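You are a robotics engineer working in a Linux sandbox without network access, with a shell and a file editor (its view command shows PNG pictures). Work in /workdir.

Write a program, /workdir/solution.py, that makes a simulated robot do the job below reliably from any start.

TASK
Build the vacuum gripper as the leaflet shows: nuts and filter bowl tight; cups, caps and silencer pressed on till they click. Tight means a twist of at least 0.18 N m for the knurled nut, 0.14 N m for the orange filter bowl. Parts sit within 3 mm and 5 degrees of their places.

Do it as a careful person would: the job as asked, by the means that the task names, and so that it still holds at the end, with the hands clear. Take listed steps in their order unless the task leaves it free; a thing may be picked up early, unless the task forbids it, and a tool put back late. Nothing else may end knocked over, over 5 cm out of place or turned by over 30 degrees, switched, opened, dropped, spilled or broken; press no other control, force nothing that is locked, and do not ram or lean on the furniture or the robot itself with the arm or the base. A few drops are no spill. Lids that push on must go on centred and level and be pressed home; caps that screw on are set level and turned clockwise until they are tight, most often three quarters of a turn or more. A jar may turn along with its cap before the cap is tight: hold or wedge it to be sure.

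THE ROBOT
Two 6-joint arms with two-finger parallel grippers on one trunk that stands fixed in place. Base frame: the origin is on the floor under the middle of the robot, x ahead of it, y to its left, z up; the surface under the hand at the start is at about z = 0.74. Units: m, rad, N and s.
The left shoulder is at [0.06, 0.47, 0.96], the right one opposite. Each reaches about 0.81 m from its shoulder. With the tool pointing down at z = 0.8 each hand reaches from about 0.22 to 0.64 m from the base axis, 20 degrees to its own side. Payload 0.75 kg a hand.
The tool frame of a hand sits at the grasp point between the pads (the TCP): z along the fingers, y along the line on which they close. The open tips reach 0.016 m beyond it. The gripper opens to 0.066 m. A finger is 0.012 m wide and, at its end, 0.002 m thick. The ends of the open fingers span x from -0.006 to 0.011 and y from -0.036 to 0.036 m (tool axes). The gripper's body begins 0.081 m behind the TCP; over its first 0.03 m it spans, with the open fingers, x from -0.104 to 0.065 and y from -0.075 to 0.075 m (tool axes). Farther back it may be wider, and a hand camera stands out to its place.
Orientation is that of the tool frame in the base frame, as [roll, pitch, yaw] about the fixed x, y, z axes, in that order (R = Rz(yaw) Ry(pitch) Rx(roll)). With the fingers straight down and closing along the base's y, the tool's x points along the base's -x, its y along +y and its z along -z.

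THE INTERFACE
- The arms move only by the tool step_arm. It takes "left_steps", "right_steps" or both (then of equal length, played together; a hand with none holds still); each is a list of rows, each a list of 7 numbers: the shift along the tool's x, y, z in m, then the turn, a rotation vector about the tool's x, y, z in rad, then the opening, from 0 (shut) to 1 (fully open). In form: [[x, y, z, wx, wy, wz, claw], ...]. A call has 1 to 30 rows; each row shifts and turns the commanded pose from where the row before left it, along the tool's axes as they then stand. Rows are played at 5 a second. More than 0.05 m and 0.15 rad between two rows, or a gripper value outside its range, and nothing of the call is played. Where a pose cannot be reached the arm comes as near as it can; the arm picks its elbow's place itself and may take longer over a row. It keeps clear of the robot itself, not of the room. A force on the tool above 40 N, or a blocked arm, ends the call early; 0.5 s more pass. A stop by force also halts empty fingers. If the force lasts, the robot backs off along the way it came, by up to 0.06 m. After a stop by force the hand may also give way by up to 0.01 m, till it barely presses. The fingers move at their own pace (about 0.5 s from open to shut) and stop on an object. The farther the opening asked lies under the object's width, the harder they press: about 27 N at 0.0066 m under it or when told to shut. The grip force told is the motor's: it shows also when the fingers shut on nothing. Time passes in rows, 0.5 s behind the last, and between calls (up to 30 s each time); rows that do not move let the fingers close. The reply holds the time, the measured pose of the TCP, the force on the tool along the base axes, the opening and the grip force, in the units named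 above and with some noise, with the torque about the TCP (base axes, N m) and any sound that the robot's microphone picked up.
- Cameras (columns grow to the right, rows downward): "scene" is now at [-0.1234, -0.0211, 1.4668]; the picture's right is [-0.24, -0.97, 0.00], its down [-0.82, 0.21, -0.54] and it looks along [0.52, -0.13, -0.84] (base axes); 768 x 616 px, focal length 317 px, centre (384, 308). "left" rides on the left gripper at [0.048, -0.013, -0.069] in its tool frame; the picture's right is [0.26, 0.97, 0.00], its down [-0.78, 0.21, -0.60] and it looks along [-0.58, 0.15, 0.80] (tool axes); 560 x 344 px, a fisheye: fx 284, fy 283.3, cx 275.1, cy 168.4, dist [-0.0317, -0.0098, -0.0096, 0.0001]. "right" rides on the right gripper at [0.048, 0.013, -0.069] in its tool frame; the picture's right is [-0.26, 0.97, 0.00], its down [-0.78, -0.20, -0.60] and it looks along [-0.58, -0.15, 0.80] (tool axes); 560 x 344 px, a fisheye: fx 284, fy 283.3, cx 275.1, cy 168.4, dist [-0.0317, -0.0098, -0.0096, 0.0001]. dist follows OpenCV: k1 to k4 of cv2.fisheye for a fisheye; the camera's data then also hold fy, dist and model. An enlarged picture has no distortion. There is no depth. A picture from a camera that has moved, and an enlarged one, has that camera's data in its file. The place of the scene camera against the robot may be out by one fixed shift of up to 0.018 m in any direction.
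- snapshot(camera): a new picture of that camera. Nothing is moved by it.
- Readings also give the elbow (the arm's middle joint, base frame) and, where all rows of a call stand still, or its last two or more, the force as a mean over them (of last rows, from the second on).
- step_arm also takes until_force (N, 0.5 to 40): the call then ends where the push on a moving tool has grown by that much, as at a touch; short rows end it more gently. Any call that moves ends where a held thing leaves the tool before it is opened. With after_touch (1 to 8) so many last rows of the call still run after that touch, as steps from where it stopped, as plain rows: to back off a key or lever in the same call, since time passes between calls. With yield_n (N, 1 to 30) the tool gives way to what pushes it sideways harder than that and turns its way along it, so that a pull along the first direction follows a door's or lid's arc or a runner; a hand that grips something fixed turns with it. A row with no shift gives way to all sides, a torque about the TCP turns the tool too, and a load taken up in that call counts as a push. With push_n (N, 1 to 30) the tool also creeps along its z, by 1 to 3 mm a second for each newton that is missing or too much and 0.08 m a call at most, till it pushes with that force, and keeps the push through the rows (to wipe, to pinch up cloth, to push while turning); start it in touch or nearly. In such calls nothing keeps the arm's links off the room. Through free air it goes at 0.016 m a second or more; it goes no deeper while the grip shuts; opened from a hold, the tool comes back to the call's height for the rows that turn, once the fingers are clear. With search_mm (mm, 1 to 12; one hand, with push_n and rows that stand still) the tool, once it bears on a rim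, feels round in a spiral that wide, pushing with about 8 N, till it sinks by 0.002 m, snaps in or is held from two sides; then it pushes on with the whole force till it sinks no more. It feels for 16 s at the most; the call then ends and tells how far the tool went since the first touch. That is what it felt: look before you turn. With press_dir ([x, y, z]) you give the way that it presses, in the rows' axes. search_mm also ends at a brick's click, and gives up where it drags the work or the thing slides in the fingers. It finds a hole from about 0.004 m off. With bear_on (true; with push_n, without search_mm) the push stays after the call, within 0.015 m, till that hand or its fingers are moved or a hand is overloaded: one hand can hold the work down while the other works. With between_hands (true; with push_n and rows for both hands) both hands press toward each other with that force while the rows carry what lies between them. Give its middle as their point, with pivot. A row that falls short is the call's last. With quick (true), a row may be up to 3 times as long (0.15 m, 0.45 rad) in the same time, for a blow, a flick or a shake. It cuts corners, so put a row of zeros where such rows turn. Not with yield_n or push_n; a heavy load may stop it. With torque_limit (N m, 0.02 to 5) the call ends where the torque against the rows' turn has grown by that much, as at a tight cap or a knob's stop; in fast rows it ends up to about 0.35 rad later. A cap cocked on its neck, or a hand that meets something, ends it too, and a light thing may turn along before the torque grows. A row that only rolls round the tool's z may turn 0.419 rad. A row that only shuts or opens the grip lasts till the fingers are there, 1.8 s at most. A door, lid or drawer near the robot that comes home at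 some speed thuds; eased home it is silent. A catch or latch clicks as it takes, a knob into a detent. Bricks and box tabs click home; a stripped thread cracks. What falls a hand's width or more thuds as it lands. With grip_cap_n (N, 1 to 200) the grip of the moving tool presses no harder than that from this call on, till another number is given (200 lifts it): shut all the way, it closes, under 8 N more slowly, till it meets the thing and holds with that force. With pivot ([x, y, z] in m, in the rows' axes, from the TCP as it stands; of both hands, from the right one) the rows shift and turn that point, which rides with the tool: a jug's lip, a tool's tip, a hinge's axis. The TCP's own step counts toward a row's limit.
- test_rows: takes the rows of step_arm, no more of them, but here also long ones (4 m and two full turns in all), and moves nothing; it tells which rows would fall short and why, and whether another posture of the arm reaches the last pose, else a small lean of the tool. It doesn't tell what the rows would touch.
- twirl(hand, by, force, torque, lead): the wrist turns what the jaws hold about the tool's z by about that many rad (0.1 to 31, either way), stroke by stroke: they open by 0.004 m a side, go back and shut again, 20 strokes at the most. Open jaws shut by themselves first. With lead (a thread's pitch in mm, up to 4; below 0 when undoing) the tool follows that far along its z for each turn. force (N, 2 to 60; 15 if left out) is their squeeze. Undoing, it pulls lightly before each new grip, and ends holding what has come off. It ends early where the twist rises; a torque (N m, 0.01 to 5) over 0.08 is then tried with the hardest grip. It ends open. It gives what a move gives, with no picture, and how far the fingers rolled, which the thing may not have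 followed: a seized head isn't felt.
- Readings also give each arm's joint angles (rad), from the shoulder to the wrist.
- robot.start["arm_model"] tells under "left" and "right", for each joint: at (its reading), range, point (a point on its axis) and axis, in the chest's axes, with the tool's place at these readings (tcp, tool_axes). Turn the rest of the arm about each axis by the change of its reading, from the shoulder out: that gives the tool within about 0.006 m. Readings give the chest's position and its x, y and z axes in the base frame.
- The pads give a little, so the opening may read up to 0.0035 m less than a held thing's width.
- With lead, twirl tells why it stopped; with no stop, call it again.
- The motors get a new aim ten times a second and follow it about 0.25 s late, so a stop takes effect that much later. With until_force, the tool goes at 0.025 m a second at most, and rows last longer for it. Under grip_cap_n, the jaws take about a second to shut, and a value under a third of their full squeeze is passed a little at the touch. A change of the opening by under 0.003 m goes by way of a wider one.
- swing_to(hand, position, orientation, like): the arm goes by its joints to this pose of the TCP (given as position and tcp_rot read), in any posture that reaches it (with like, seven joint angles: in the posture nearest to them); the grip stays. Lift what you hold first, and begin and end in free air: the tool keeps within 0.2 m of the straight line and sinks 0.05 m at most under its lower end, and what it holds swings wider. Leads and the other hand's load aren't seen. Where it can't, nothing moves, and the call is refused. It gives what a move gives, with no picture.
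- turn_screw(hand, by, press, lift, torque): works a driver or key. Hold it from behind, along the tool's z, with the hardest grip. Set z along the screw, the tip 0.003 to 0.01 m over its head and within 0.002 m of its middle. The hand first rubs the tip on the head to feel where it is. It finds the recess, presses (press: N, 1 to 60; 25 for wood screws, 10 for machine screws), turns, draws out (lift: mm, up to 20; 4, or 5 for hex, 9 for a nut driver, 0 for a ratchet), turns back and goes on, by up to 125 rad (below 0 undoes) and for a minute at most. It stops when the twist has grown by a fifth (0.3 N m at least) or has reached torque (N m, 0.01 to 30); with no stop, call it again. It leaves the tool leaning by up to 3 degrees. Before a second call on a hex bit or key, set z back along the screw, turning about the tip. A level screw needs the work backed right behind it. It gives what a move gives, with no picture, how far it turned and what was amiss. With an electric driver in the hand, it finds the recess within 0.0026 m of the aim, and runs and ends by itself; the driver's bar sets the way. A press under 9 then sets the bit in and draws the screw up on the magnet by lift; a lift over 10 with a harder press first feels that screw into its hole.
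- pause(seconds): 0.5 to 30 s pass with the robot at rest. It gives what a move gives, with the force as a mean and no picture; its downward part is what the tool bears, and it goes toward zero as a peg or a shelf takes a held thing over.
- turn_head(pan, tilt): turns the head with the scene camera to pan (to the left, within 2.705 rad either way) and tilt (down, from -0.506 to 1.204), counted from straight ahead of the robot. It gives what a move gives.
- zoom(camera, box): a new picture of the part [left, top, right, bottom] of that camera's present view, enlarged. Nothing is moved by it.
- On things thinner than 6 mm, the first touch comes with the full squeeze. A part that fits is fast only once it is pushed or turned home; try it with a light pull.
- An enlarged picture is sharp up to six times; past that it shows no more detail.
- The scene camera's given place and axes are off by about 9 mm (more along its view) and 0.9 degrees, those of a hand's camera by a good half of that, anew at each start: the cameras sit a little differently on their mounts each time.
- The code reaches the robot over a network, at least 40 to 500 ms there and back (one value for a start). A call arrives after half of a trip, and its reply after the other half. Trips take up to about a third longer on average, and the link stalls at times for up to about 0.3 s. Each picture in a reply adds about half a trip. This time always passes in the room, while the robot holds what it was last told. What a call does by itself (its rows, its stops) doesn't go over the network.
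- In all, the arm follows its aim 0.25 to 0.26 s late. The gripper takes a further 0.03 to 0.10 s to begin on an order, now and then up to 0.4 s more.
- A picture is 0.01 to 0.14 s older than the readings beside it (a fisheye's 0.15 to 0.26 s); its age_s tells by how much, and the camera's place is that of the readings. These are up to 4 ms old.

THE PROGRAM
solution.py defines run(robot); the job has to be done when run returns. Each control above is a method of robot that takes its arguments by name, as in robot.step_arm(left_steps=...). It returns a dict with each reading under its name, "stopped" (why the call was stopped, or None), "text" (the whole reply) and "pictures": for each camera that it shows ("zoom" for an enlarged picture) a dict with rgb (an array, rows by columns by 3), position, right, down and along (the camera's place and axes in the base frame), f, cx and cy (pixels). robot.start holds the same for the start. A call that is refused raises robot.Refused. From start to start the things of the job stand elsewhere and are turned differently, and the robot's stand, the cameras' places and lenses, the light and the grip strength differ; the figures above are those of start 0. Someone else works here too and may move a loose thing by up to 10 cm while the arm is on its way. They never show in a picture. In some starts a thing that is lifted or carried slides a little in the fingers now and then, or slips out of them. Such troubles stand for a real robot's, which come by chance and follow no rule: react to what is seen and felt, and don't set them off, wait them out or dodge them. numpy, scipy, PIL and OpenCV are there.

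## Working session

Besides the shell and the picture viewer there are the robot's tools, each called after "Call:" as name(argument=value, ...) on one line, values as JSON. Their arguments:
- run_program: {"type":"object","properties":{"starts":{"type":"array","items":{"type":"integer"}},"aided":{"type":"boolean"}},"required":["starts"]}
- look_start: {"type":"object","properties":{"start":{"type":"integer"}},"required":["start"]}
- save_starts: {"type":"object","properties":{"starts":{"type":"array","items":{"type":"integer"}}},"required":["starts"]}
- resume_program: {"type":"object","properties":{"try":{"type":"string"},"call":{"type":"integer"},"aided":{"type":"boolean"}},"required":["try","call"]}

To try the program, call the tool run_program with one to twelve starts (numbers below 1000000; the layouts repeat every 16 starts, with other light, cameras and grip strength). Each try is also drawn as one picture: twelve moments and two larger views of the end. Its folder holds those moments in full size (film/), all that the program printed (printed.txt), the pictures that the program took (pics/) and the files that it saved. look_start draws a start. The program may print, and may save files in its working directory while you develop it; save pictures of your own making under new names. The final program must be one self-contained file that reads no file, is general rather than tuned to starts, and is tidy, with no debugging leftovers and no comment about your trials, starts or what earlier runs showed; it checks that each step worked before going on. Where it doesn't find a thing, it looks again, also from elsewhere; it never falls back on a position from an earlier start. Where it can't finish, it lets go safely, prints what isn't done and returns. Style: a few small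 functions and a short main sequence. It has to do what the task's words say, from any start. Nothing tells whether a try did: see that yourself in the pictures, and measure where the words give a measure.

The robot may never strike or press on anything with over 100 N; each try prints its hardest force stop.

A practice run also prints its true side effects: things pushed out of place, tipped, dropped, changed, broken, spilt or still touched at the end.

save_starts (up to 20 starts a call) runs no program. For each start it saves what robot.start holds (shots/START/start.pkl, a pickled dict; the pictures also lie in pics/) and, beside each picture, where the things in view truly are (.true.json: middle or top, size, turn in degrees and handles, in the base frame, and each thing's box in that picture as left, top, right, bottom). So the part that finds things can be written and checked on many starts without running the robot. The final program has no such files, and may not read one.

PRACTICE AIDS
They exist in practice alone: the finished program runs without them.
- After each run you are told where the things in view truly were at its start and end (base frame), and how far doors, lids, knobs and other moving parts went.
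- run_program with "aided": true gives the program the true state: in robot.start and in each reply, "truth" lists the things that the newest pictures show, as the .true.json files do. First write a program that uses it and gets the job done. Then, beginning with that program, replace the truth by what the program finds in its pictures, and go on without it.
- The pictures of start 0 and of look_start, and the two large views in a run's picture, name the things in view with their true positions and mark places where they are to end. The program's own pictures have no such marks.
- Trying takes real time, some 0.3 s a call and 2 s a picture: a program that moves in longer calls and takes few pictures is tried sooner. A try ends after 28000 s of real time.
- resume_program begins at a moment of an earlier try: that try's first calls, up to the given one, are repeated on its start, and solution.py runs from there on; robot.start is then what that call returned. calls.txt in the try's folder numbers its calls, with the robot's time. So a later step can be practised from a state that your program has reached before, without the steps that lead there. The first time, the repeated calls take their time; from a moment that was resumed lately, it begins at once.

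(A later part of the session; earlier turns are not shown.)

```bash
cd /workdir; grep -v "plate view\|moved" runs/027_start7/log.txt | cut -c1-320 | tail -n +6
```

```text
over 0 | true foot [-28.01  -1.86  40.5 ] err [-0.36 -0.28 -0.08] tilt 1 yaw -12.0
  contact [-1.41 -0.08 -7.51] [-6.4, 7.8, 9.7]
  rub 0 11  (-1.6 0.0 -7.5 10) (-1.5 0.7 -7.5 11) (-1.5 0.7 -7.6 10) (-1.4 0.6 -7.6 8) (-1.6 1.0 -7.5 9) (-2.0 1.1 -7.4 12) (-1.8 1.1 -7.5 9) (-1.8 1.1 -7.5 9) (-2.6 2.2 -7.6 10) (-2.5 2.1 -7.6 10) (-1.5 1.3 -7.8 8) (-1.3 0.8 -7.5 7)
over 1 | true foot [-29.01   0.14  35.5 ] err [-0.44  0.21 -0.53] tilt 0 yaw -12.0
  contact [ 0.09  2.61 -6.76] [3.0, -2.9, 10.1]
  rub 1 4  (0.1 2.8 -6.6 9) (-0.1 2.5 -6.8 5) (0.2 2.4 -6.6 5) (0.3 2.3 -6.5 7) (-0.4 1.9 -4.8 12)
  load view [0.54 0.46 0.52] [ 0.49 -0.05 -0.24] [-0.01 -0.02 -0.  ]
over 2 | true foot [-26.01   1.14  32.5 ] err [ 0.28 -0.43 -0.06] tilt 4 yaw -12.0
  contact [-0.55 -0.35 -8.69] [-5.1, 5.5, 7.2]
   # 213 step_arm {'push_n': 8, 'search_mm': 2}  | the left tool went since the first touch: [0.0004, -0.0002, -0.0009]
  searched [-1.49  0.51 -7.62] [0.1, -0.6, 11.2]
over 3 | true foot [-28.01   2.14  45.5 ] err [0.52 0.09 0.51] tilt 2 yaw -13.0
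  contact [ 0.15  0.78 -4.45] [4.2, -3.9, 9.1]
  load view [0.84 0.68 0.57] [-0.61  0.03 -0.08] [ 0.02 -0.    0.  ]
over 4 | true foot [-30.01  -1.86  32.5 ] err [-0.04  0.17  0.28] tilt 0 yaw -13.0
  contact [ 0.07  0.22 -4.4 ] [7.2, -5.2, 10.2]
over 5 | true foot [-28.01   0.14  32.5 ] err [0.38 0.41 0.03] tilt 0 yaw -13.0
  contact [-2.3   0.36 -7.76] [6.8, -6.6, 10.0]
   # 261 step_arm {'push_n': 8, 'search_mm': 2}  | the left tool went since the first touch: [0.0004, 0.0, -0.0002]
  searched [-2.63  0.31 -7.69] [-1.7, 1.9, 11.7]
over 6 | true foot [-27.01  -0.86  48.5 ] err [ 0.71  0.49 -0.24] tilt 1 yaw -13.0
  contact [-0.72  2.33 -7.55] [-1.9, 2.9, 7.7]
  rub 0 9  (-1.0 2.5 -7.3 7) (-1.1 2.5 -7.3 10) (-0.7 2.1 -7.5 8) (-0.3 1.5 -7.2 7) (-0.8 2.0 -7.2 8) (-0.8 2.3 -7.4 10) (-0.2 1.6 -7.4 6) (-0.1 1.4 -7.2 8) (-0.6 2.5 -6.6 10) (0.0 2.7 -6.3 6)
  load view [0.47 0.38 0.5 ] [-1.72 -0.03 -0.8 ] [ 0.   -4.66 -0.  ]
over 7 | true foot [-26.01   1.14  36.5 ] err [ 0.12 -0.06  0.15] tilt 5 yaw -14.0
  contact [-0.06 -0.14 -8.03] [-4.7, 5.2, 7.2]
  rub 1 11  (-1.5 1.7 -7.6 6) (-1.7 1.6 -7.6 5) (-1.2 1.1 -7.7 5) (-1.0 1.0 -7.6 9) (-2.1 3.3 -7.9 6) (-2.0 2.9 -7.9 5) (-0.9 1.9 -7.6 6) (-0.7 2.1 -7.6 10) (-1.7 3.0 -8.0 7) (-1.8 3.0 -7.9 4) (0.3 0.0 -6.3 2) (0.4 0.4 -4.6 7)
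over 8 | true foot [-28.01   0.14  35.5 ] err [0.23 0.45 0.44] tilt 0 yaw -14.0
  contact [-1.74  1.2  -7.8 ] [-5.3, 6.2, 8.1]
   # 333 step_arm {'push_n': 8, 'search_mm': 2}  | the left tool went since the first touch: [0.0004, 0.0001, -0.0005]
  searched [-2.51  1.17 -7.45] [0.0, 0.6, 10.8]
over 9 | true foot [-31.01  -0.86  40.5 ] err [ 0.72  0.76 -0.66] tilt 2 yaw -14.0
  contact [ 0.48  1.52 -7.56] [-10.6, 11.2, 10.5]
  rub 0 11  (0.1 1.9 -7.4 9) (-0.3 2.6 -7.3 10) (-0.2 2.7 -7.3 9) (-0.1 2.6 -7.4 6) (-0.6 2.9 -7.4 8) (-0.6 3.4 -6.8 11) (-0.1 3.1 -6.9 7) (0.3 2.4 -7.1 7) (-0.7 3.5 -7.0 8) (-0.6 3.9 -6.9 9) (0.7 2.4 -6.8 7) (0.5 2.3 -6.9 8)
  load view [0.62 0.47 0.57] [ 0.27  0.01 -0.33] [-0.01 -0.04 -0.  ]
over 10 | true foot [-27.01   0.14  38.5 ] err [ 1.31 -0.16 -0.19] tilt 3 yaw -15.0
  contact [-1.33  0.68 -8.14] [0.9, -0.9, 7.6]
  rub 1 6  (-1.5 1.0 -7.9 9) (-1.5 1.0 -7.9 6) (-0.9 0.6 -8.1 7) (-0.8 0.8 -8.1 8) (-0.9 1.9 -7.7 9) (-1.2 1.9 -7.6 5) (0.4 0.8 -5.8 2)
over 11 | true foot [-30.01  -1.86  35.5 ] err [ 1.14  0.74 -0.05] tilt 3 yaw -14.0
  contact [-1.8   2.82 -7.99] [5.2, -4.7, 8.1]
   # 401 step_arm {'push_n': 8, 'search_mm': 2}  | the left tool went since the first touch: [0.0002, -0.0005, -0.0003]
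  searched [-1.91  3.52 -7.56] [-1.9, -0.2, 10.2]
over 12 | true foot [-32.01  -0.86  36.5 ] err [ 0.98  0.72 -0.46] tilt 4 yaw -14.0
  contact [ 0.1   0.64 -4.41] [-5.3, 6.4, 7.0]
  load view [0.79 0.65 0.53] [-0.4   0.01 -0.05] [-0.01 -0.01 -0.  ]
over 13 | true foot [-29.01  -0.86  34.5 ] err [0.47 0.65 0.09] tilt 0 yaw -14.0
  contact [-2.93  0.81 -7.61] [4.5, -3.4, 7.2]
  rub 1 3  (-3.0 0.7 -7.6 4) (-1.6 0.9 -7.7 3) (-0.8 -0.2 -7.4 5) (0.1 -0.2 -5.6 3)
over 14 | true foot [-28.01   2.14  36.5 ] err [ 0.2  -0.04 -0.33] tilt 0 yaw -15.0
  contact [-0.78  3.33 -7.5 ] [6.9, -5.2, 11.6]
   # 453 step_arm {'push_n': 8, 'search_mm': 2}  | the left tool went since the first touch: [-0.0002, -0.0007, -0.0012]
  searched [-0.98  3.94 -6.11] [-1.7, 2.1, 11.9]
```

```bash
cd /workdir; ls; ls dev; wc -l dev/*.py
```

```text
bak
built.py
chk.sh
dev
pics
runs
shots
solution.py
start0
__pycache__
align.py
arm.py
arm0.py
ba.py
ba_finger.py
ba_finger2.py
ba_parts.py
ba_plate.py
base.py
bench.py
build.py
du.py
ed.py
exp_bowl.py
exp_job1.py
exp_job2.py
feas.py
fit.py
geo.py
job.py
kin.py
look.py
model.py
ov.py
plan.py
plates009.pkl
sight.py
survey.py
tback.py
tload.py
tmove.py
trueplates.pkl
trueplates.py
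trueplates_old.pkl
ts.sh
tstock.py
tsurvey.py
wrapper.py.txt
    16 dev/align.py
   254 dev/arm.py
    46 dev/arm0.py
    38 dev/ba.py
    36 dev/ba_finger.py
    38 dev/ba_finger2.py
    48 dev/ba_parts.py
    63 dev/ba_plate.py
    52 dev/base.py
   118 dev/bench.py
    15 dev/build.py
    18 dev/du.py
     4 dev/ed.py
    31 dev/exp_bowl.py
    40 dev/exp_job1.py
    94 dev/exp_job2.py
    23 dev/feas.py
    73 dev/fit.py
   237 dev/geo.py
   277 dev/job.py
    19 dev/kin.py
   180 dev/look.py
   114 dev/model.py
     8 dev/ov.py
    99 dev/plan.py
   120 dev/sight.py
   175 dev/survey.py
     9 dev/tback.py
    31 dev/tload.py
    14 dev/tmove.py
    14 dev/trueplates.py
    13 dev/tstock.py
    35 dev/tsurvey.py
  2352 total
```

```bash
cd /workdir; cat dev/job.py
```

```text
from look import *

# ---------------------------------------------------------------- handling parts

PECKS = [size * MM * about(2, 2.4 * i)[0] for i, size in enumerate((0, 0, 0, 0.7, 0.7, 0.7, 1.5, 1.5, 1.5))]
LEAD = PITCH / len(TURNS)


def hover(bench, arm, hand):
    """A pose clear of everything near, from which the fingers point at their place in the given pose."""
    posts = bench.posts()
    height = max(0.82, hand[2, 3] + 0.04, *posts[distance(posts[:, :2], hand[:2, 3]) < 0.14, 3] + 0.04)
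    return arm.raised(shifted(hand, -hand[:3, 2] * min(0.12, (hand[2, 3] - height) / hand[2, 2])), height)


def straddle(arm, hand):
    """Bring the open fingers down from above to either side of a part."""
    arm.move(arm.raised(hand, arm.hand[2, 3]), shifted(hand, 0.028 * UP), pace=0.1)
    arm.settle(shifted(hand, 0.02 * UP), 0.002)
    left = arm.lower(shifted(hand, 0.001 * UP), 0.007)
    log('  straddle', traced(arm))  # dev
    if left > 0.004:
        raise Trouble("the fingers met something on their way down")


def pick(bench, arm, part, lean):
    """Take the part up; give False if, seen from near, it lies so differently that this hold will not do."""
    kind, axis, hand = part.kind, part.pose[:3, 2], best_hold(bench, arm, part, lean)
    give_way_to(bench, arm)
    arm.opening, arm.sounds = kind.width + JAW_ROOM, ""
    arm.travel(hover(bench, arm, hand))
    look_at_part(bench, arm, part)
    if axis @ part.pose[:3, 2] < 0.98 or hold_costs(bench, arm, part, [lean])[1].min() > lean_costs(bench, part).min() + TIGHT_SPOT / 2:
        return False
    planned, hand = hand, best_hold(bench, arm, part, lean, hand)
    if np.linalg.norm(gap(planned, hand)[3:]) > 0.5:
        arm.travel(hover(bench, arm, hand))
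    straddle(arm, hand)
    arm.grip(0)
    log('  width', arm.width, 'held', apply(inv(arm.hand) @ part.pose, UP * kind.hold) * 1000)  # dev
    if not arm.holds(kind):
        raise Trouble(f"the fingers missed the {kind.name}")
    grip = inv(arm.hand) @ part.pose @ frame(None, UP * kind.hold)
    grip = nudge(grip, np.r_[0, -grip[1, 3], 0, turn_between(grip[:3, 2], grip[:3, 2] * [1, 0, 1])])
    arm.load, arm.held, arm.last_view = part, grip @ frame(None, -UP * kind.hold), None
    bench.loose.remove(part)
    arm.lift(0.02, 0.06)
    look_at_load(arm, arm.snapshot())
    return True


def let_go(arm):
    """Stop pressing, open the fingers and draw them off; give the part, at the pose where it was left."""
    part = arm.load
    part.pose = arm.hand @ arm.held
    arm.play([arm.q + arm.sag + DRAG * [0, 0.7, 0, 0, 0, 0]])
    arm.grip(part.kind.width + 0.008)
    arm.load = None
    arm.lift(0.04)
    return part


def set_down(bench, arm, pose):
    hand = hand_for(bench, arm, pose)
    arm.travel(arm.raised(hand, hand[2, 3] + 0.03))
    look_at_load(arm, arm.snapshot())
    hand = hand_for(bench, arm, pose, hand)
    arm.settle(shifted(hand, 0.012 * UP), 0.003)
    arm.lower(shifted(hand, -0.003 * UP), 0.004, 0.004)
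    log('  set down', traced(arm))  # dev
    part = let_go(arm)
    part.pose = shifted(pose, (part.middle - Part(part.kind, pose).middle) * [1, 1, 0])
    bench.loose.append(part)


def fetch(bench, parts, goals):
    """Get one of the parts into a hand that can bring it to a goal, by way of the mat if need be; give arm and goal."""
    for _ in range(7):
        part, arm, lean, pose = next_move(bench, parts, goals)
        final = any(pose is goal for goal in goals)
        log(bench.robot.n, round(bench.robot.clock), part.kind.name, arm.side, round(lean, 1), 'final' if final else 'relay', apply(inv(bench.plate), part.middle)[:2] * 1000, (inv(bench.plate) @ pose)[:2, 3] * 1000, round(bench.last_cost, 1))  # dev
        if pick(bench, arm, part, lean):
            if final:
                return arm, pose
            set_down(bench, arm, pose)
        parts = [part]
    raise Trouble(f"the {parts[0].kind.name} does not come to hand")


def put_aside(bench, part):
    set_down(bench, *fetch(bench, [part], [resting(part.kind, 0, 0, spot) for spot in free_spots(bench, part.kind)]))


def clear_the_way(bench):
    """Put aside, while they can still be gripped, the parts that the growing gripper or a neighbour would hem in."""
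    for part in [part for part in bench.loose if bench.off_plate(part.middle) > 0]:
        later, step = copy.copy(bench), KINDS.index(part.kind)
        later.fitted = [Part(kind, bench.plate @ frame(None, p)) for kind in KINDS[:step + 1] for p in kind.seats]
        later.loose = [other for other in bench.loose if KINDS.index(other.kind) >= step]
        if lean_costs(later, part).min() < TIGHT_SPOT:
            continue
        for other in sorted(bench.loose, key=lambda other: distance(other.middle, part.middle))[1:3]:
            if distance(other.middle, part.middle) < 0.06 and lean_costs(bench, other).min() < TIGHT_SPOT < lean_costs(bench, part).min():
                put_aside(bench, other)
        put_aside(bench, part)


def line_up(bench, arm, seat):
    """Lower the load onto its fitting, trying a little to each side if it stops on the rim; give the hand's pose at home."""
    kind, hand = arm.load.kind, hand_for(bench, arm, seat)
    arm.travel(arm.raised(hand, hand[2, 3] + kind.clear + 0.014))
    for peck in PECKS:
        look_at_load(arm, look_at_plate(bench, arm)[0])
        log('  over seat', (apply(inv(bench.plate) @ arm.hand @ arm.held, np.zeros(3)) * 1000).round(1), truth(bench, Part(kind, arm.hand @ arm.held)))  # dev
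        hand = hand_for(bench, arm, shifted(seat, peck), hand)
        arm.lower(shifted(hand, UP * (kind.rim - 0.006)), 0.003)
        log('  enter', traced(arm))  # dev
        if arm.clicked or -arm.miss(hand)[2] < kind.rim - 0.0025:
            return hand
        log('  NOT IN', arm.miss(hand)[:3] * 1000)  # dev
        arm.lift(kind.clear - kind.rim + 0.012, 0.05)
    raise Trouble(f"the {kind.name} does not go onto its fitting")


def put_on(bench, arm, seat):
    kind, hand = arm.load.kind, line_up(bench, arm, seat)
    if kind.clicks:
        arm.lower(shifted(hand, -0.01 * UP), 0.002, 0.014)
    else:
        arm.lower(shifted(hand, UP * (kind.thread - 0.003)), 0.005)
    log('  home', arm.miss(hand)[:3] * 1000, arm.sounds, traced(arm))  # dev
    part = let_go(arm)
    if not arm.clicked:
        part = look_at_seat(bench, arm, kind, seat)
    bench.enter(part, arm.clicked)
    if part in bench.loose:
        raise Trouble(f"the {kind.name} is not down on its seat")


def stroke(arm, kind, arc, limits, opening=0):
    """Grip, turn along the arc, let go and return. The turn goes in one piece for each limit, and ends where the
    wrist's torque is over that limit. Gives the torques."""
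    arm.grip(opening)
    if opening == 0 and not arm.holds(kind):
        raise Trouble(f"the fingers missed the {kind.name}")
    tr = f'{arm.width * 1000:.1f}'  # dev
    torques = []
    for piece, limit in zip(np.array_split(np.arange(1, len(arc)), len(limits)), limits):
        arm.move(*shifted(arc[piece], -0.002 * UP))
        torques.append(arm.torque[2])
        m = arm.miss(arc[piece[-1]]); tr += f' ({torques[-1]:.2f} {np.degrees(m[5]):.1f} xy{np.hypot(*m[:2]) * 1000:.1f} z{m[2] * 1000:.0f} F{np.hypot(*arm.force[:2]):.0f})'  # dev
        if torques[-1] > limit:
            break
    arm.grip(kind.width + TURNING_ROOM)
    arm.move(*arc[piece[-1] - 1:0:-3], arc[0], quick=True)
    arm.allow(arc[0], 0.5)
    log('  stroke', piece[-1], 'FIRM' if torques[-1] > limit else '', tr, 'back', (arm.miss(arc[0])[:3] * 1000).round(1))  # dev
    return np.array(torques)


def run_down(arm, part, arc):
    """Turn the part down its thread in long strokes, to just short of home."""
    straddle(arm, shifted(arc[0], UP * np.clip(part.slack - 0.002, 0, 0.006)))
    while (count := min(len(arc) - 1, int((part.slack - 0.0003) / LEAD))) > 2:
        raised = shifted(arc[:count + 1], UP * np.clip(part.slack - 0.002, 0, 0.006))
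        part.slack -= count * LEAD
        stroke(arm, part.kind, raised, [np.inf])


def tighten(arm, part, arc):
    """Turn step by step till the part has borne its twist in three grips; a stroke with open fingers tells the friction."""
    friction = stroke(arm, part.kind, arc, np.full(len(arc) - 1, np.inf), arm.opening)
    limits, firm = friction + part.kind.twist + 0.02, 0
    for _ in range(40):
        torques = stroke(arm, part.kind, arc, limits)
        part.slack -= len(torques) * LEAD
        firm += torques[-1] > limits[len(torques) - 1] and part.slack < 0.00015
        if firm == 3:
            return
    raise Trouble(f"the {part.kind.name} does not come tight")


def screw_on(bench, part):
    checkpoint(bench, 'screw')  # dev
    kind, (arm, arc) = part.kind, turning_arc(bench, part)
    log(bench.robot.n, round(bench.robot.clock), 'screw', kind.name, arm.side, len(arc), 'lean', np.arccos(min(1, -arc[0][2, 2])).round(2))  # dev
    give_way_to(bench, arm)
    arm.opening, arm.sounds = kind.width + TURNING_ROOM, ""
    arm.travel(arm.raised(arc[0], arc[0][2, 3] + 0.05))
    height = look_at_seat(bench, arm, kind, part.pose).pose[2, 3] - part.pose[2, 3]
    if abs(height - part.slack) > 0.0012:
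        part.slack = height - 0.001
    run_down(arm, part, arc)
    tighten(arm, part, arc[:5])
    log('  height by count', round(part.slack * 1000, 2))  # dev
    arm.lift(0.045)
    if look_at_seat(bench, arm, kind, part.pose).pose[2, 3] - part.pose[2, 3] > 0.002:
        raise Trouble(f"the {kind.name} has stuck short of home")
    part.fast = True


# ---------------------------------------------------------------- the job


def fit_all(bench, kind):
    """Fit all parts of one kind, the far row first so that the hand need not reach over finished ones."""
    while True:
        for part in bench.fitted:
            if not part.fast:
                screw_on(bench, part)
        seats, parts = bench.empty_seats(kind), [part for part in bench.loose if part.kind is kind]
        if not seats:
            return
        if not parts:
            raise Trouble(f"no {kind.name} is to be seen")
        checkpoint(bench, kind.name)  # dev
        row = [seat for seat in seats if (inv(seats[0]) @ seat)[1, 3] > -0.03]
        put_on(bench, *fetch(bench, parts, row))


def put_down_anyhow(bench, arm):
    kind = arm.load.kind
    for tilt, heading, spot in itertools.product((0, np.pi / 2, np.pi), TURNS[::6], free_spots(bench, kind)):
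        with contextlib.suppress(Trouble):
            if arm.load and arm.holds(kind):
                set_down(bench, arm, resting(kind, tilt, heading, spot))


def stand_back(bench):
    """Put down whatever is held, and take both arms out of the way."""
    for arm in bench.arms:
        if arm.load:
            put_down_anyhow(bench, arm)
        arm.load = None
        arm.grip(max(arm.opening, arm.width + 0.008))
        arm.park()


def undone(bench):
    return ([f"{kind.name} not fitted" for kind in KINDS for _ in bench.empty_seats(kind)]
            + [f"{part.kind.name} not tight" for part in bench.fitted if not part.fast])


def build(bench):
    """Work through the leaflet; after any trouble, and at the end, stand back and see how things are."""
    least, fruitless = np.inf, 0
    while fruitless < 7:
        try:
            stand_back(bench)
            take_stock(bench)
            if not undone(bench):
                return
            clear_the_way(bench)
            for kind in KINDS:
                fit_all(bench, kind)
        except (Trouble, bench.robot.Refused) as trouble:
            print(f"Looking again, because {trouble}.")
            bench.snags.append(bench.tried)
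            log('TROUBLE', bench.robot.n, trouble, __import__('traceback').format_exc()[-500:] if 'step' in str(trouble) or 'row' in str(trouble) else '')  # dev
        left = len(undone(bench)) + sum(len(bench.empty_seats(kind)) for kind in KINDS)
        least, fruitless = min(least, left), 0 if left < least else fruitless + 1


def run(robot):
    bench = Bench(robot)
    try:
        for arm in bench.arms:
            find_fingers(arm)
        find_bench(bench)
        calibrate(bench)
        build(bench)
    except (Trouble, robot.Refused) as trouble:
        print(f"Giving up, because {trouble}.")
    with contextlib.suppress(Trouble, robot.Refused):
        stand_back(bench)
    left = undone(bench) if bench.plate is not None else ["everything"]
    print("Not done: " + ", ".join(left) + "." if left else "The vacuum gripper is built.")
```

```bash
cd /workdir; cat dev/exp_bowl.py; cat dev/base.py; cat dev/wrapper.py.txt; cat dev/build.py; cat chk.sh
```

```text
from base import *
import base
def run(robot):
    b=resume(robot,'/workdir/runs/024_start7/cp/0143_bowl.pkl'); kind=BOWL
    arm,seat=fetch(b,[p for p in b.loose if p.kind is kind],b.empty_seats(kind))
    hand=hand_for(b,arm,seat); arm.travel(arm.raised(hand, hand[2, 3] + kind.clear + 0.014))
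    for k in range(15):
        look_at_load(arm, look_at_plate(b, arm)[0])
        log('over',k,truth(b, Part(kind, arm.hand @ arm.held)))
        hand=hand_for(b,arm,seat,hand); off=1.2*MM*about(2,2.4*k)[0]
        arm.lower(shifted(hand,off+UP*(kind.rim-0.006)),0.003); arm.trace.clear()
        log('  contact',arm.miss(hand)[:3]*1000,arm.force)
        if -arm.miss(hand)[2] > kind.rim-0.0025:
            if k%3==2:
                try: arm.play([arm.aim],push_n=8,search_mm=2,press_dir=(-arm.hand[2,:3]).tolist()); arm.aim=arm.q
                except Trouble as e: pass
                log('  searched',arm.miss(hand)[:3]*1000,arm.force); arm.lift(0.03,0.05); arm.swing(shifted(hand,UP*0.04)); continue
            here=shifted(hand,-arm.miss(hand)[2]*UP); lag=arm.aim-arm.joints_for(arm.hand,arm.q[3]); tr=''
            for i in range(12):
                r=(1.5+0.25*i)*MM; aims=[]
                for j in range(3):
                    o=r*about(2,(3*i+j)*2*np.pi/12)[0]
                    if k%3==0: h=shifted(here,o)
                    else:
                        w=apply(here,[0,0,-arm.chain.links[2]]); p=here[:3,3]-w
                        h=frame(None,w)@frame(rot(turn_between(p,p+o)))@frame(None,-w)@here
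                    aims.append(arm.joints_for(h,arm.q[3])+lag)
                arm.play(aims); m=arm.miss(hand)*1000; tr+=f' ({m[0]:.1f} {m[1]:.1f} {m[2]:.1f} {arm.force[2]:.0f})'
                if -m[2]*MM<kind.rim-0.0025: break
            log('  rub',k%3,i,tr)
        arm.lift(kind.clear - kind.rim + 0.012, 0.05)
"""Dev harness: logs, overlays, checkpoints."""
import job, look
from job import *
import pickle,time,os,glob,du,traceback
LOG=open('log.txt','w'); os.makedirs('ov',exist_ok=True); os.makedirs('cp',exist_ok=True); SPY=[]
def log(*a): print(*a,file=LOG,flush=True)
def show(view,name,P,T,T0):
    k=1 if name=='stock' else 2
    du.save(f'ov/{SPY[0].n:04d}_{name}.jpg',du.dots(du.dots(view.rgb,view.project(apply(T0,P)),(255,255,0),k),(view.project(apply(T,P))+.5)*k-.5,(255,0,255)))
def traced(arm):
    t=' '.join('('+' '.join(f'{v*1000:.1f}' if i<4 else f'{v*1000:.0f}' for i,v in enumerate(x[:3] if len(x)==6 else x))+')' for x in arm.trace); arm.trace.clear(); return t
TP=pickle.load(open('/workdir/dev/trueplates.pkl','rb')); TP[8]=frame(about(2,-np.pi/2),[0.485,-0.07,PLATE_TOP])
START=int(''.join(c for c in os.getcwd().split('start')[-1].split('_')[0] if c.isdigit()) or 0)
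def truth(b,part):
    c=[t for t in b.robot.truth or [] if t['name'].split()[-1]==part.kind.name.split()[-1]]
    if not c: return ''
    P=TP[START%16]; mine=apply(inv(b.plate),part.middle)
    t=min(c,key=lambda t:np.linalg.norm(apply(inv(P),t['centre'])-mine)); p=apply(inv(P),t['centre'])
    return f"| true foot {p*1000-[0,0,part.kind.solid.high*500]} err {(mine-p)*1000} tilt {t['tilt']} yaw {t['yaw']}"
class Pk(pickle.Pickler):
    def persistent_id(s,o): return 'robot' if isinstance(o,Spy) else KINDS.index(o) if isinstance(o,Kind) else None
class Un(pickle.Unpickler):
    def persistent_load(s,i): return SPY[0] if i=='robot' else KINDS[i]
View.__getstate__=lambda s:{**s.__dict__,'smooth':{},'rgb':np.uint8(np.clip(s.rgb,0,255))}
View.__setstate__=lambda s,d:s.__dict__.update(d,rgb=np.float32(d['rgb']))
def checkpoint(b,name):
    b.overview.smooth={}; b.dbg=None
    Pk(open(f'cp/{b.robot.n:04d}_{name.split()[-1]}.pkl','wb')).dump(b)
def keep(b,view):
    v=copy.copy(view); v.smooth={}; v.rgb=np.uint8(np.clip(v.rgb,0,255)); b.overview.smooth={}; b.dbg=None
    Pk(open(f'cp/{b.robot.n:04d}_stock.pkl','wb')).dump((b,v))
for m in (job,look): m.log,m.show,m.truth,m.traced,m.checkpoint,m.keep=log,show,truth,traced,checkpoint,keep
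np.set_printoptions(precision=2,suppress=True,linewidth=200,legacy='1.25')
class Spy:
    def __init__(s,robot): s.robot=robot; s.start=robot.start; s.Refused=robot.Refused; s.n=0; s.truth=None; s.clock=0; SPY.append(s)
    def __getattr__(s,name):
        def call(**kw):
            try: r=getattr(s.robot,name)(**kw)
            except s.Refused as e: s.n+=1; log('   # REFUSED',s.n,name,e); raise
            s.n+=1; s.clock=r.get('clock',s.clock)
            if r.get('truth'): s.truth=r['truth']['things'] if isinstance(r['truth'],dict) else r['truth']
            lines=[l for l in r['text'].split('\n') if l.strip() and not any(l.startswith(k) for k in ('left_','right_','clock','chest','head pan','left joints','right joints','stopped in','stops so far'))]
            if 'heard' in r['text'] or name not in ('snapshot','zoom') and (r.get('stopped') or lines): log('   #',s.n,name,{k:v for k,v in kw.items() if not isinstance(v,list) and k!='hand'},(r.get('stopped') or '')[:300],'|',' '.join(lines)[:400])
            return r
        return call
def resume(robot,path):
    robot=Spy(robot); robot.n=int(os.path.basename(path)[:4]); return load(path)
def load(path):
    r=Un(open(path,'rb')).load(); b=r[0] if isinstance(r,tuple) else r
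    b.__dict__.setdefault('snags',[]); b.__dict__.setdefault('tried',np.eye(4))
    for a in b.arms: a.shell=hand_points(WIDE_OPEN,np.sign(a.mount[1,3]))[0]
    return r
import sys
sys.path.insert(0, '/workdir/dev')
import base, job
def run(robot):
    job.run(base.Spy(robot))
"""Concatenate the dev modules into one file."""
import re,sys
DOC='''"""Builds the vacuum gripper of the leaflet: filter cartridge, bowl, spacers, nuts, caps, silencer and cups, in that order.

The plate sets the frame of the job. Each arm learns its own errors by looking at the plate; the parts are found by
fitting their turned shapes to the edges in the pictures."""

'''
out=DOC
for m in 'geo model sight arm bench survey plan look job'.split():
    lines=[l for l in open(f'/workdir/dev/{m}.py').read().split('\n') if not l.rstrip().endswith('# dev') and not re.match(r'from (geo|model|sight|arm|bench|survey|plan|look) import',l)]
    out+='\n'.join(lines).strip('\n')+'\n\n\n'
out=re.sub(r'\n{4,}','\n\n\n',out).rstrip('\n')+'\n'
open(sys.argv[1] if len(sys.argv)>1 else '/workdir/built.py','w').write(out)
print(len(out.split('\n')),'lines; longest',max(map(len,out.split('\n'))))
cd /tmp && python3 -c "
import runpy; runpy.run_path('/workdir/solution.py'); print('ok')"
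```

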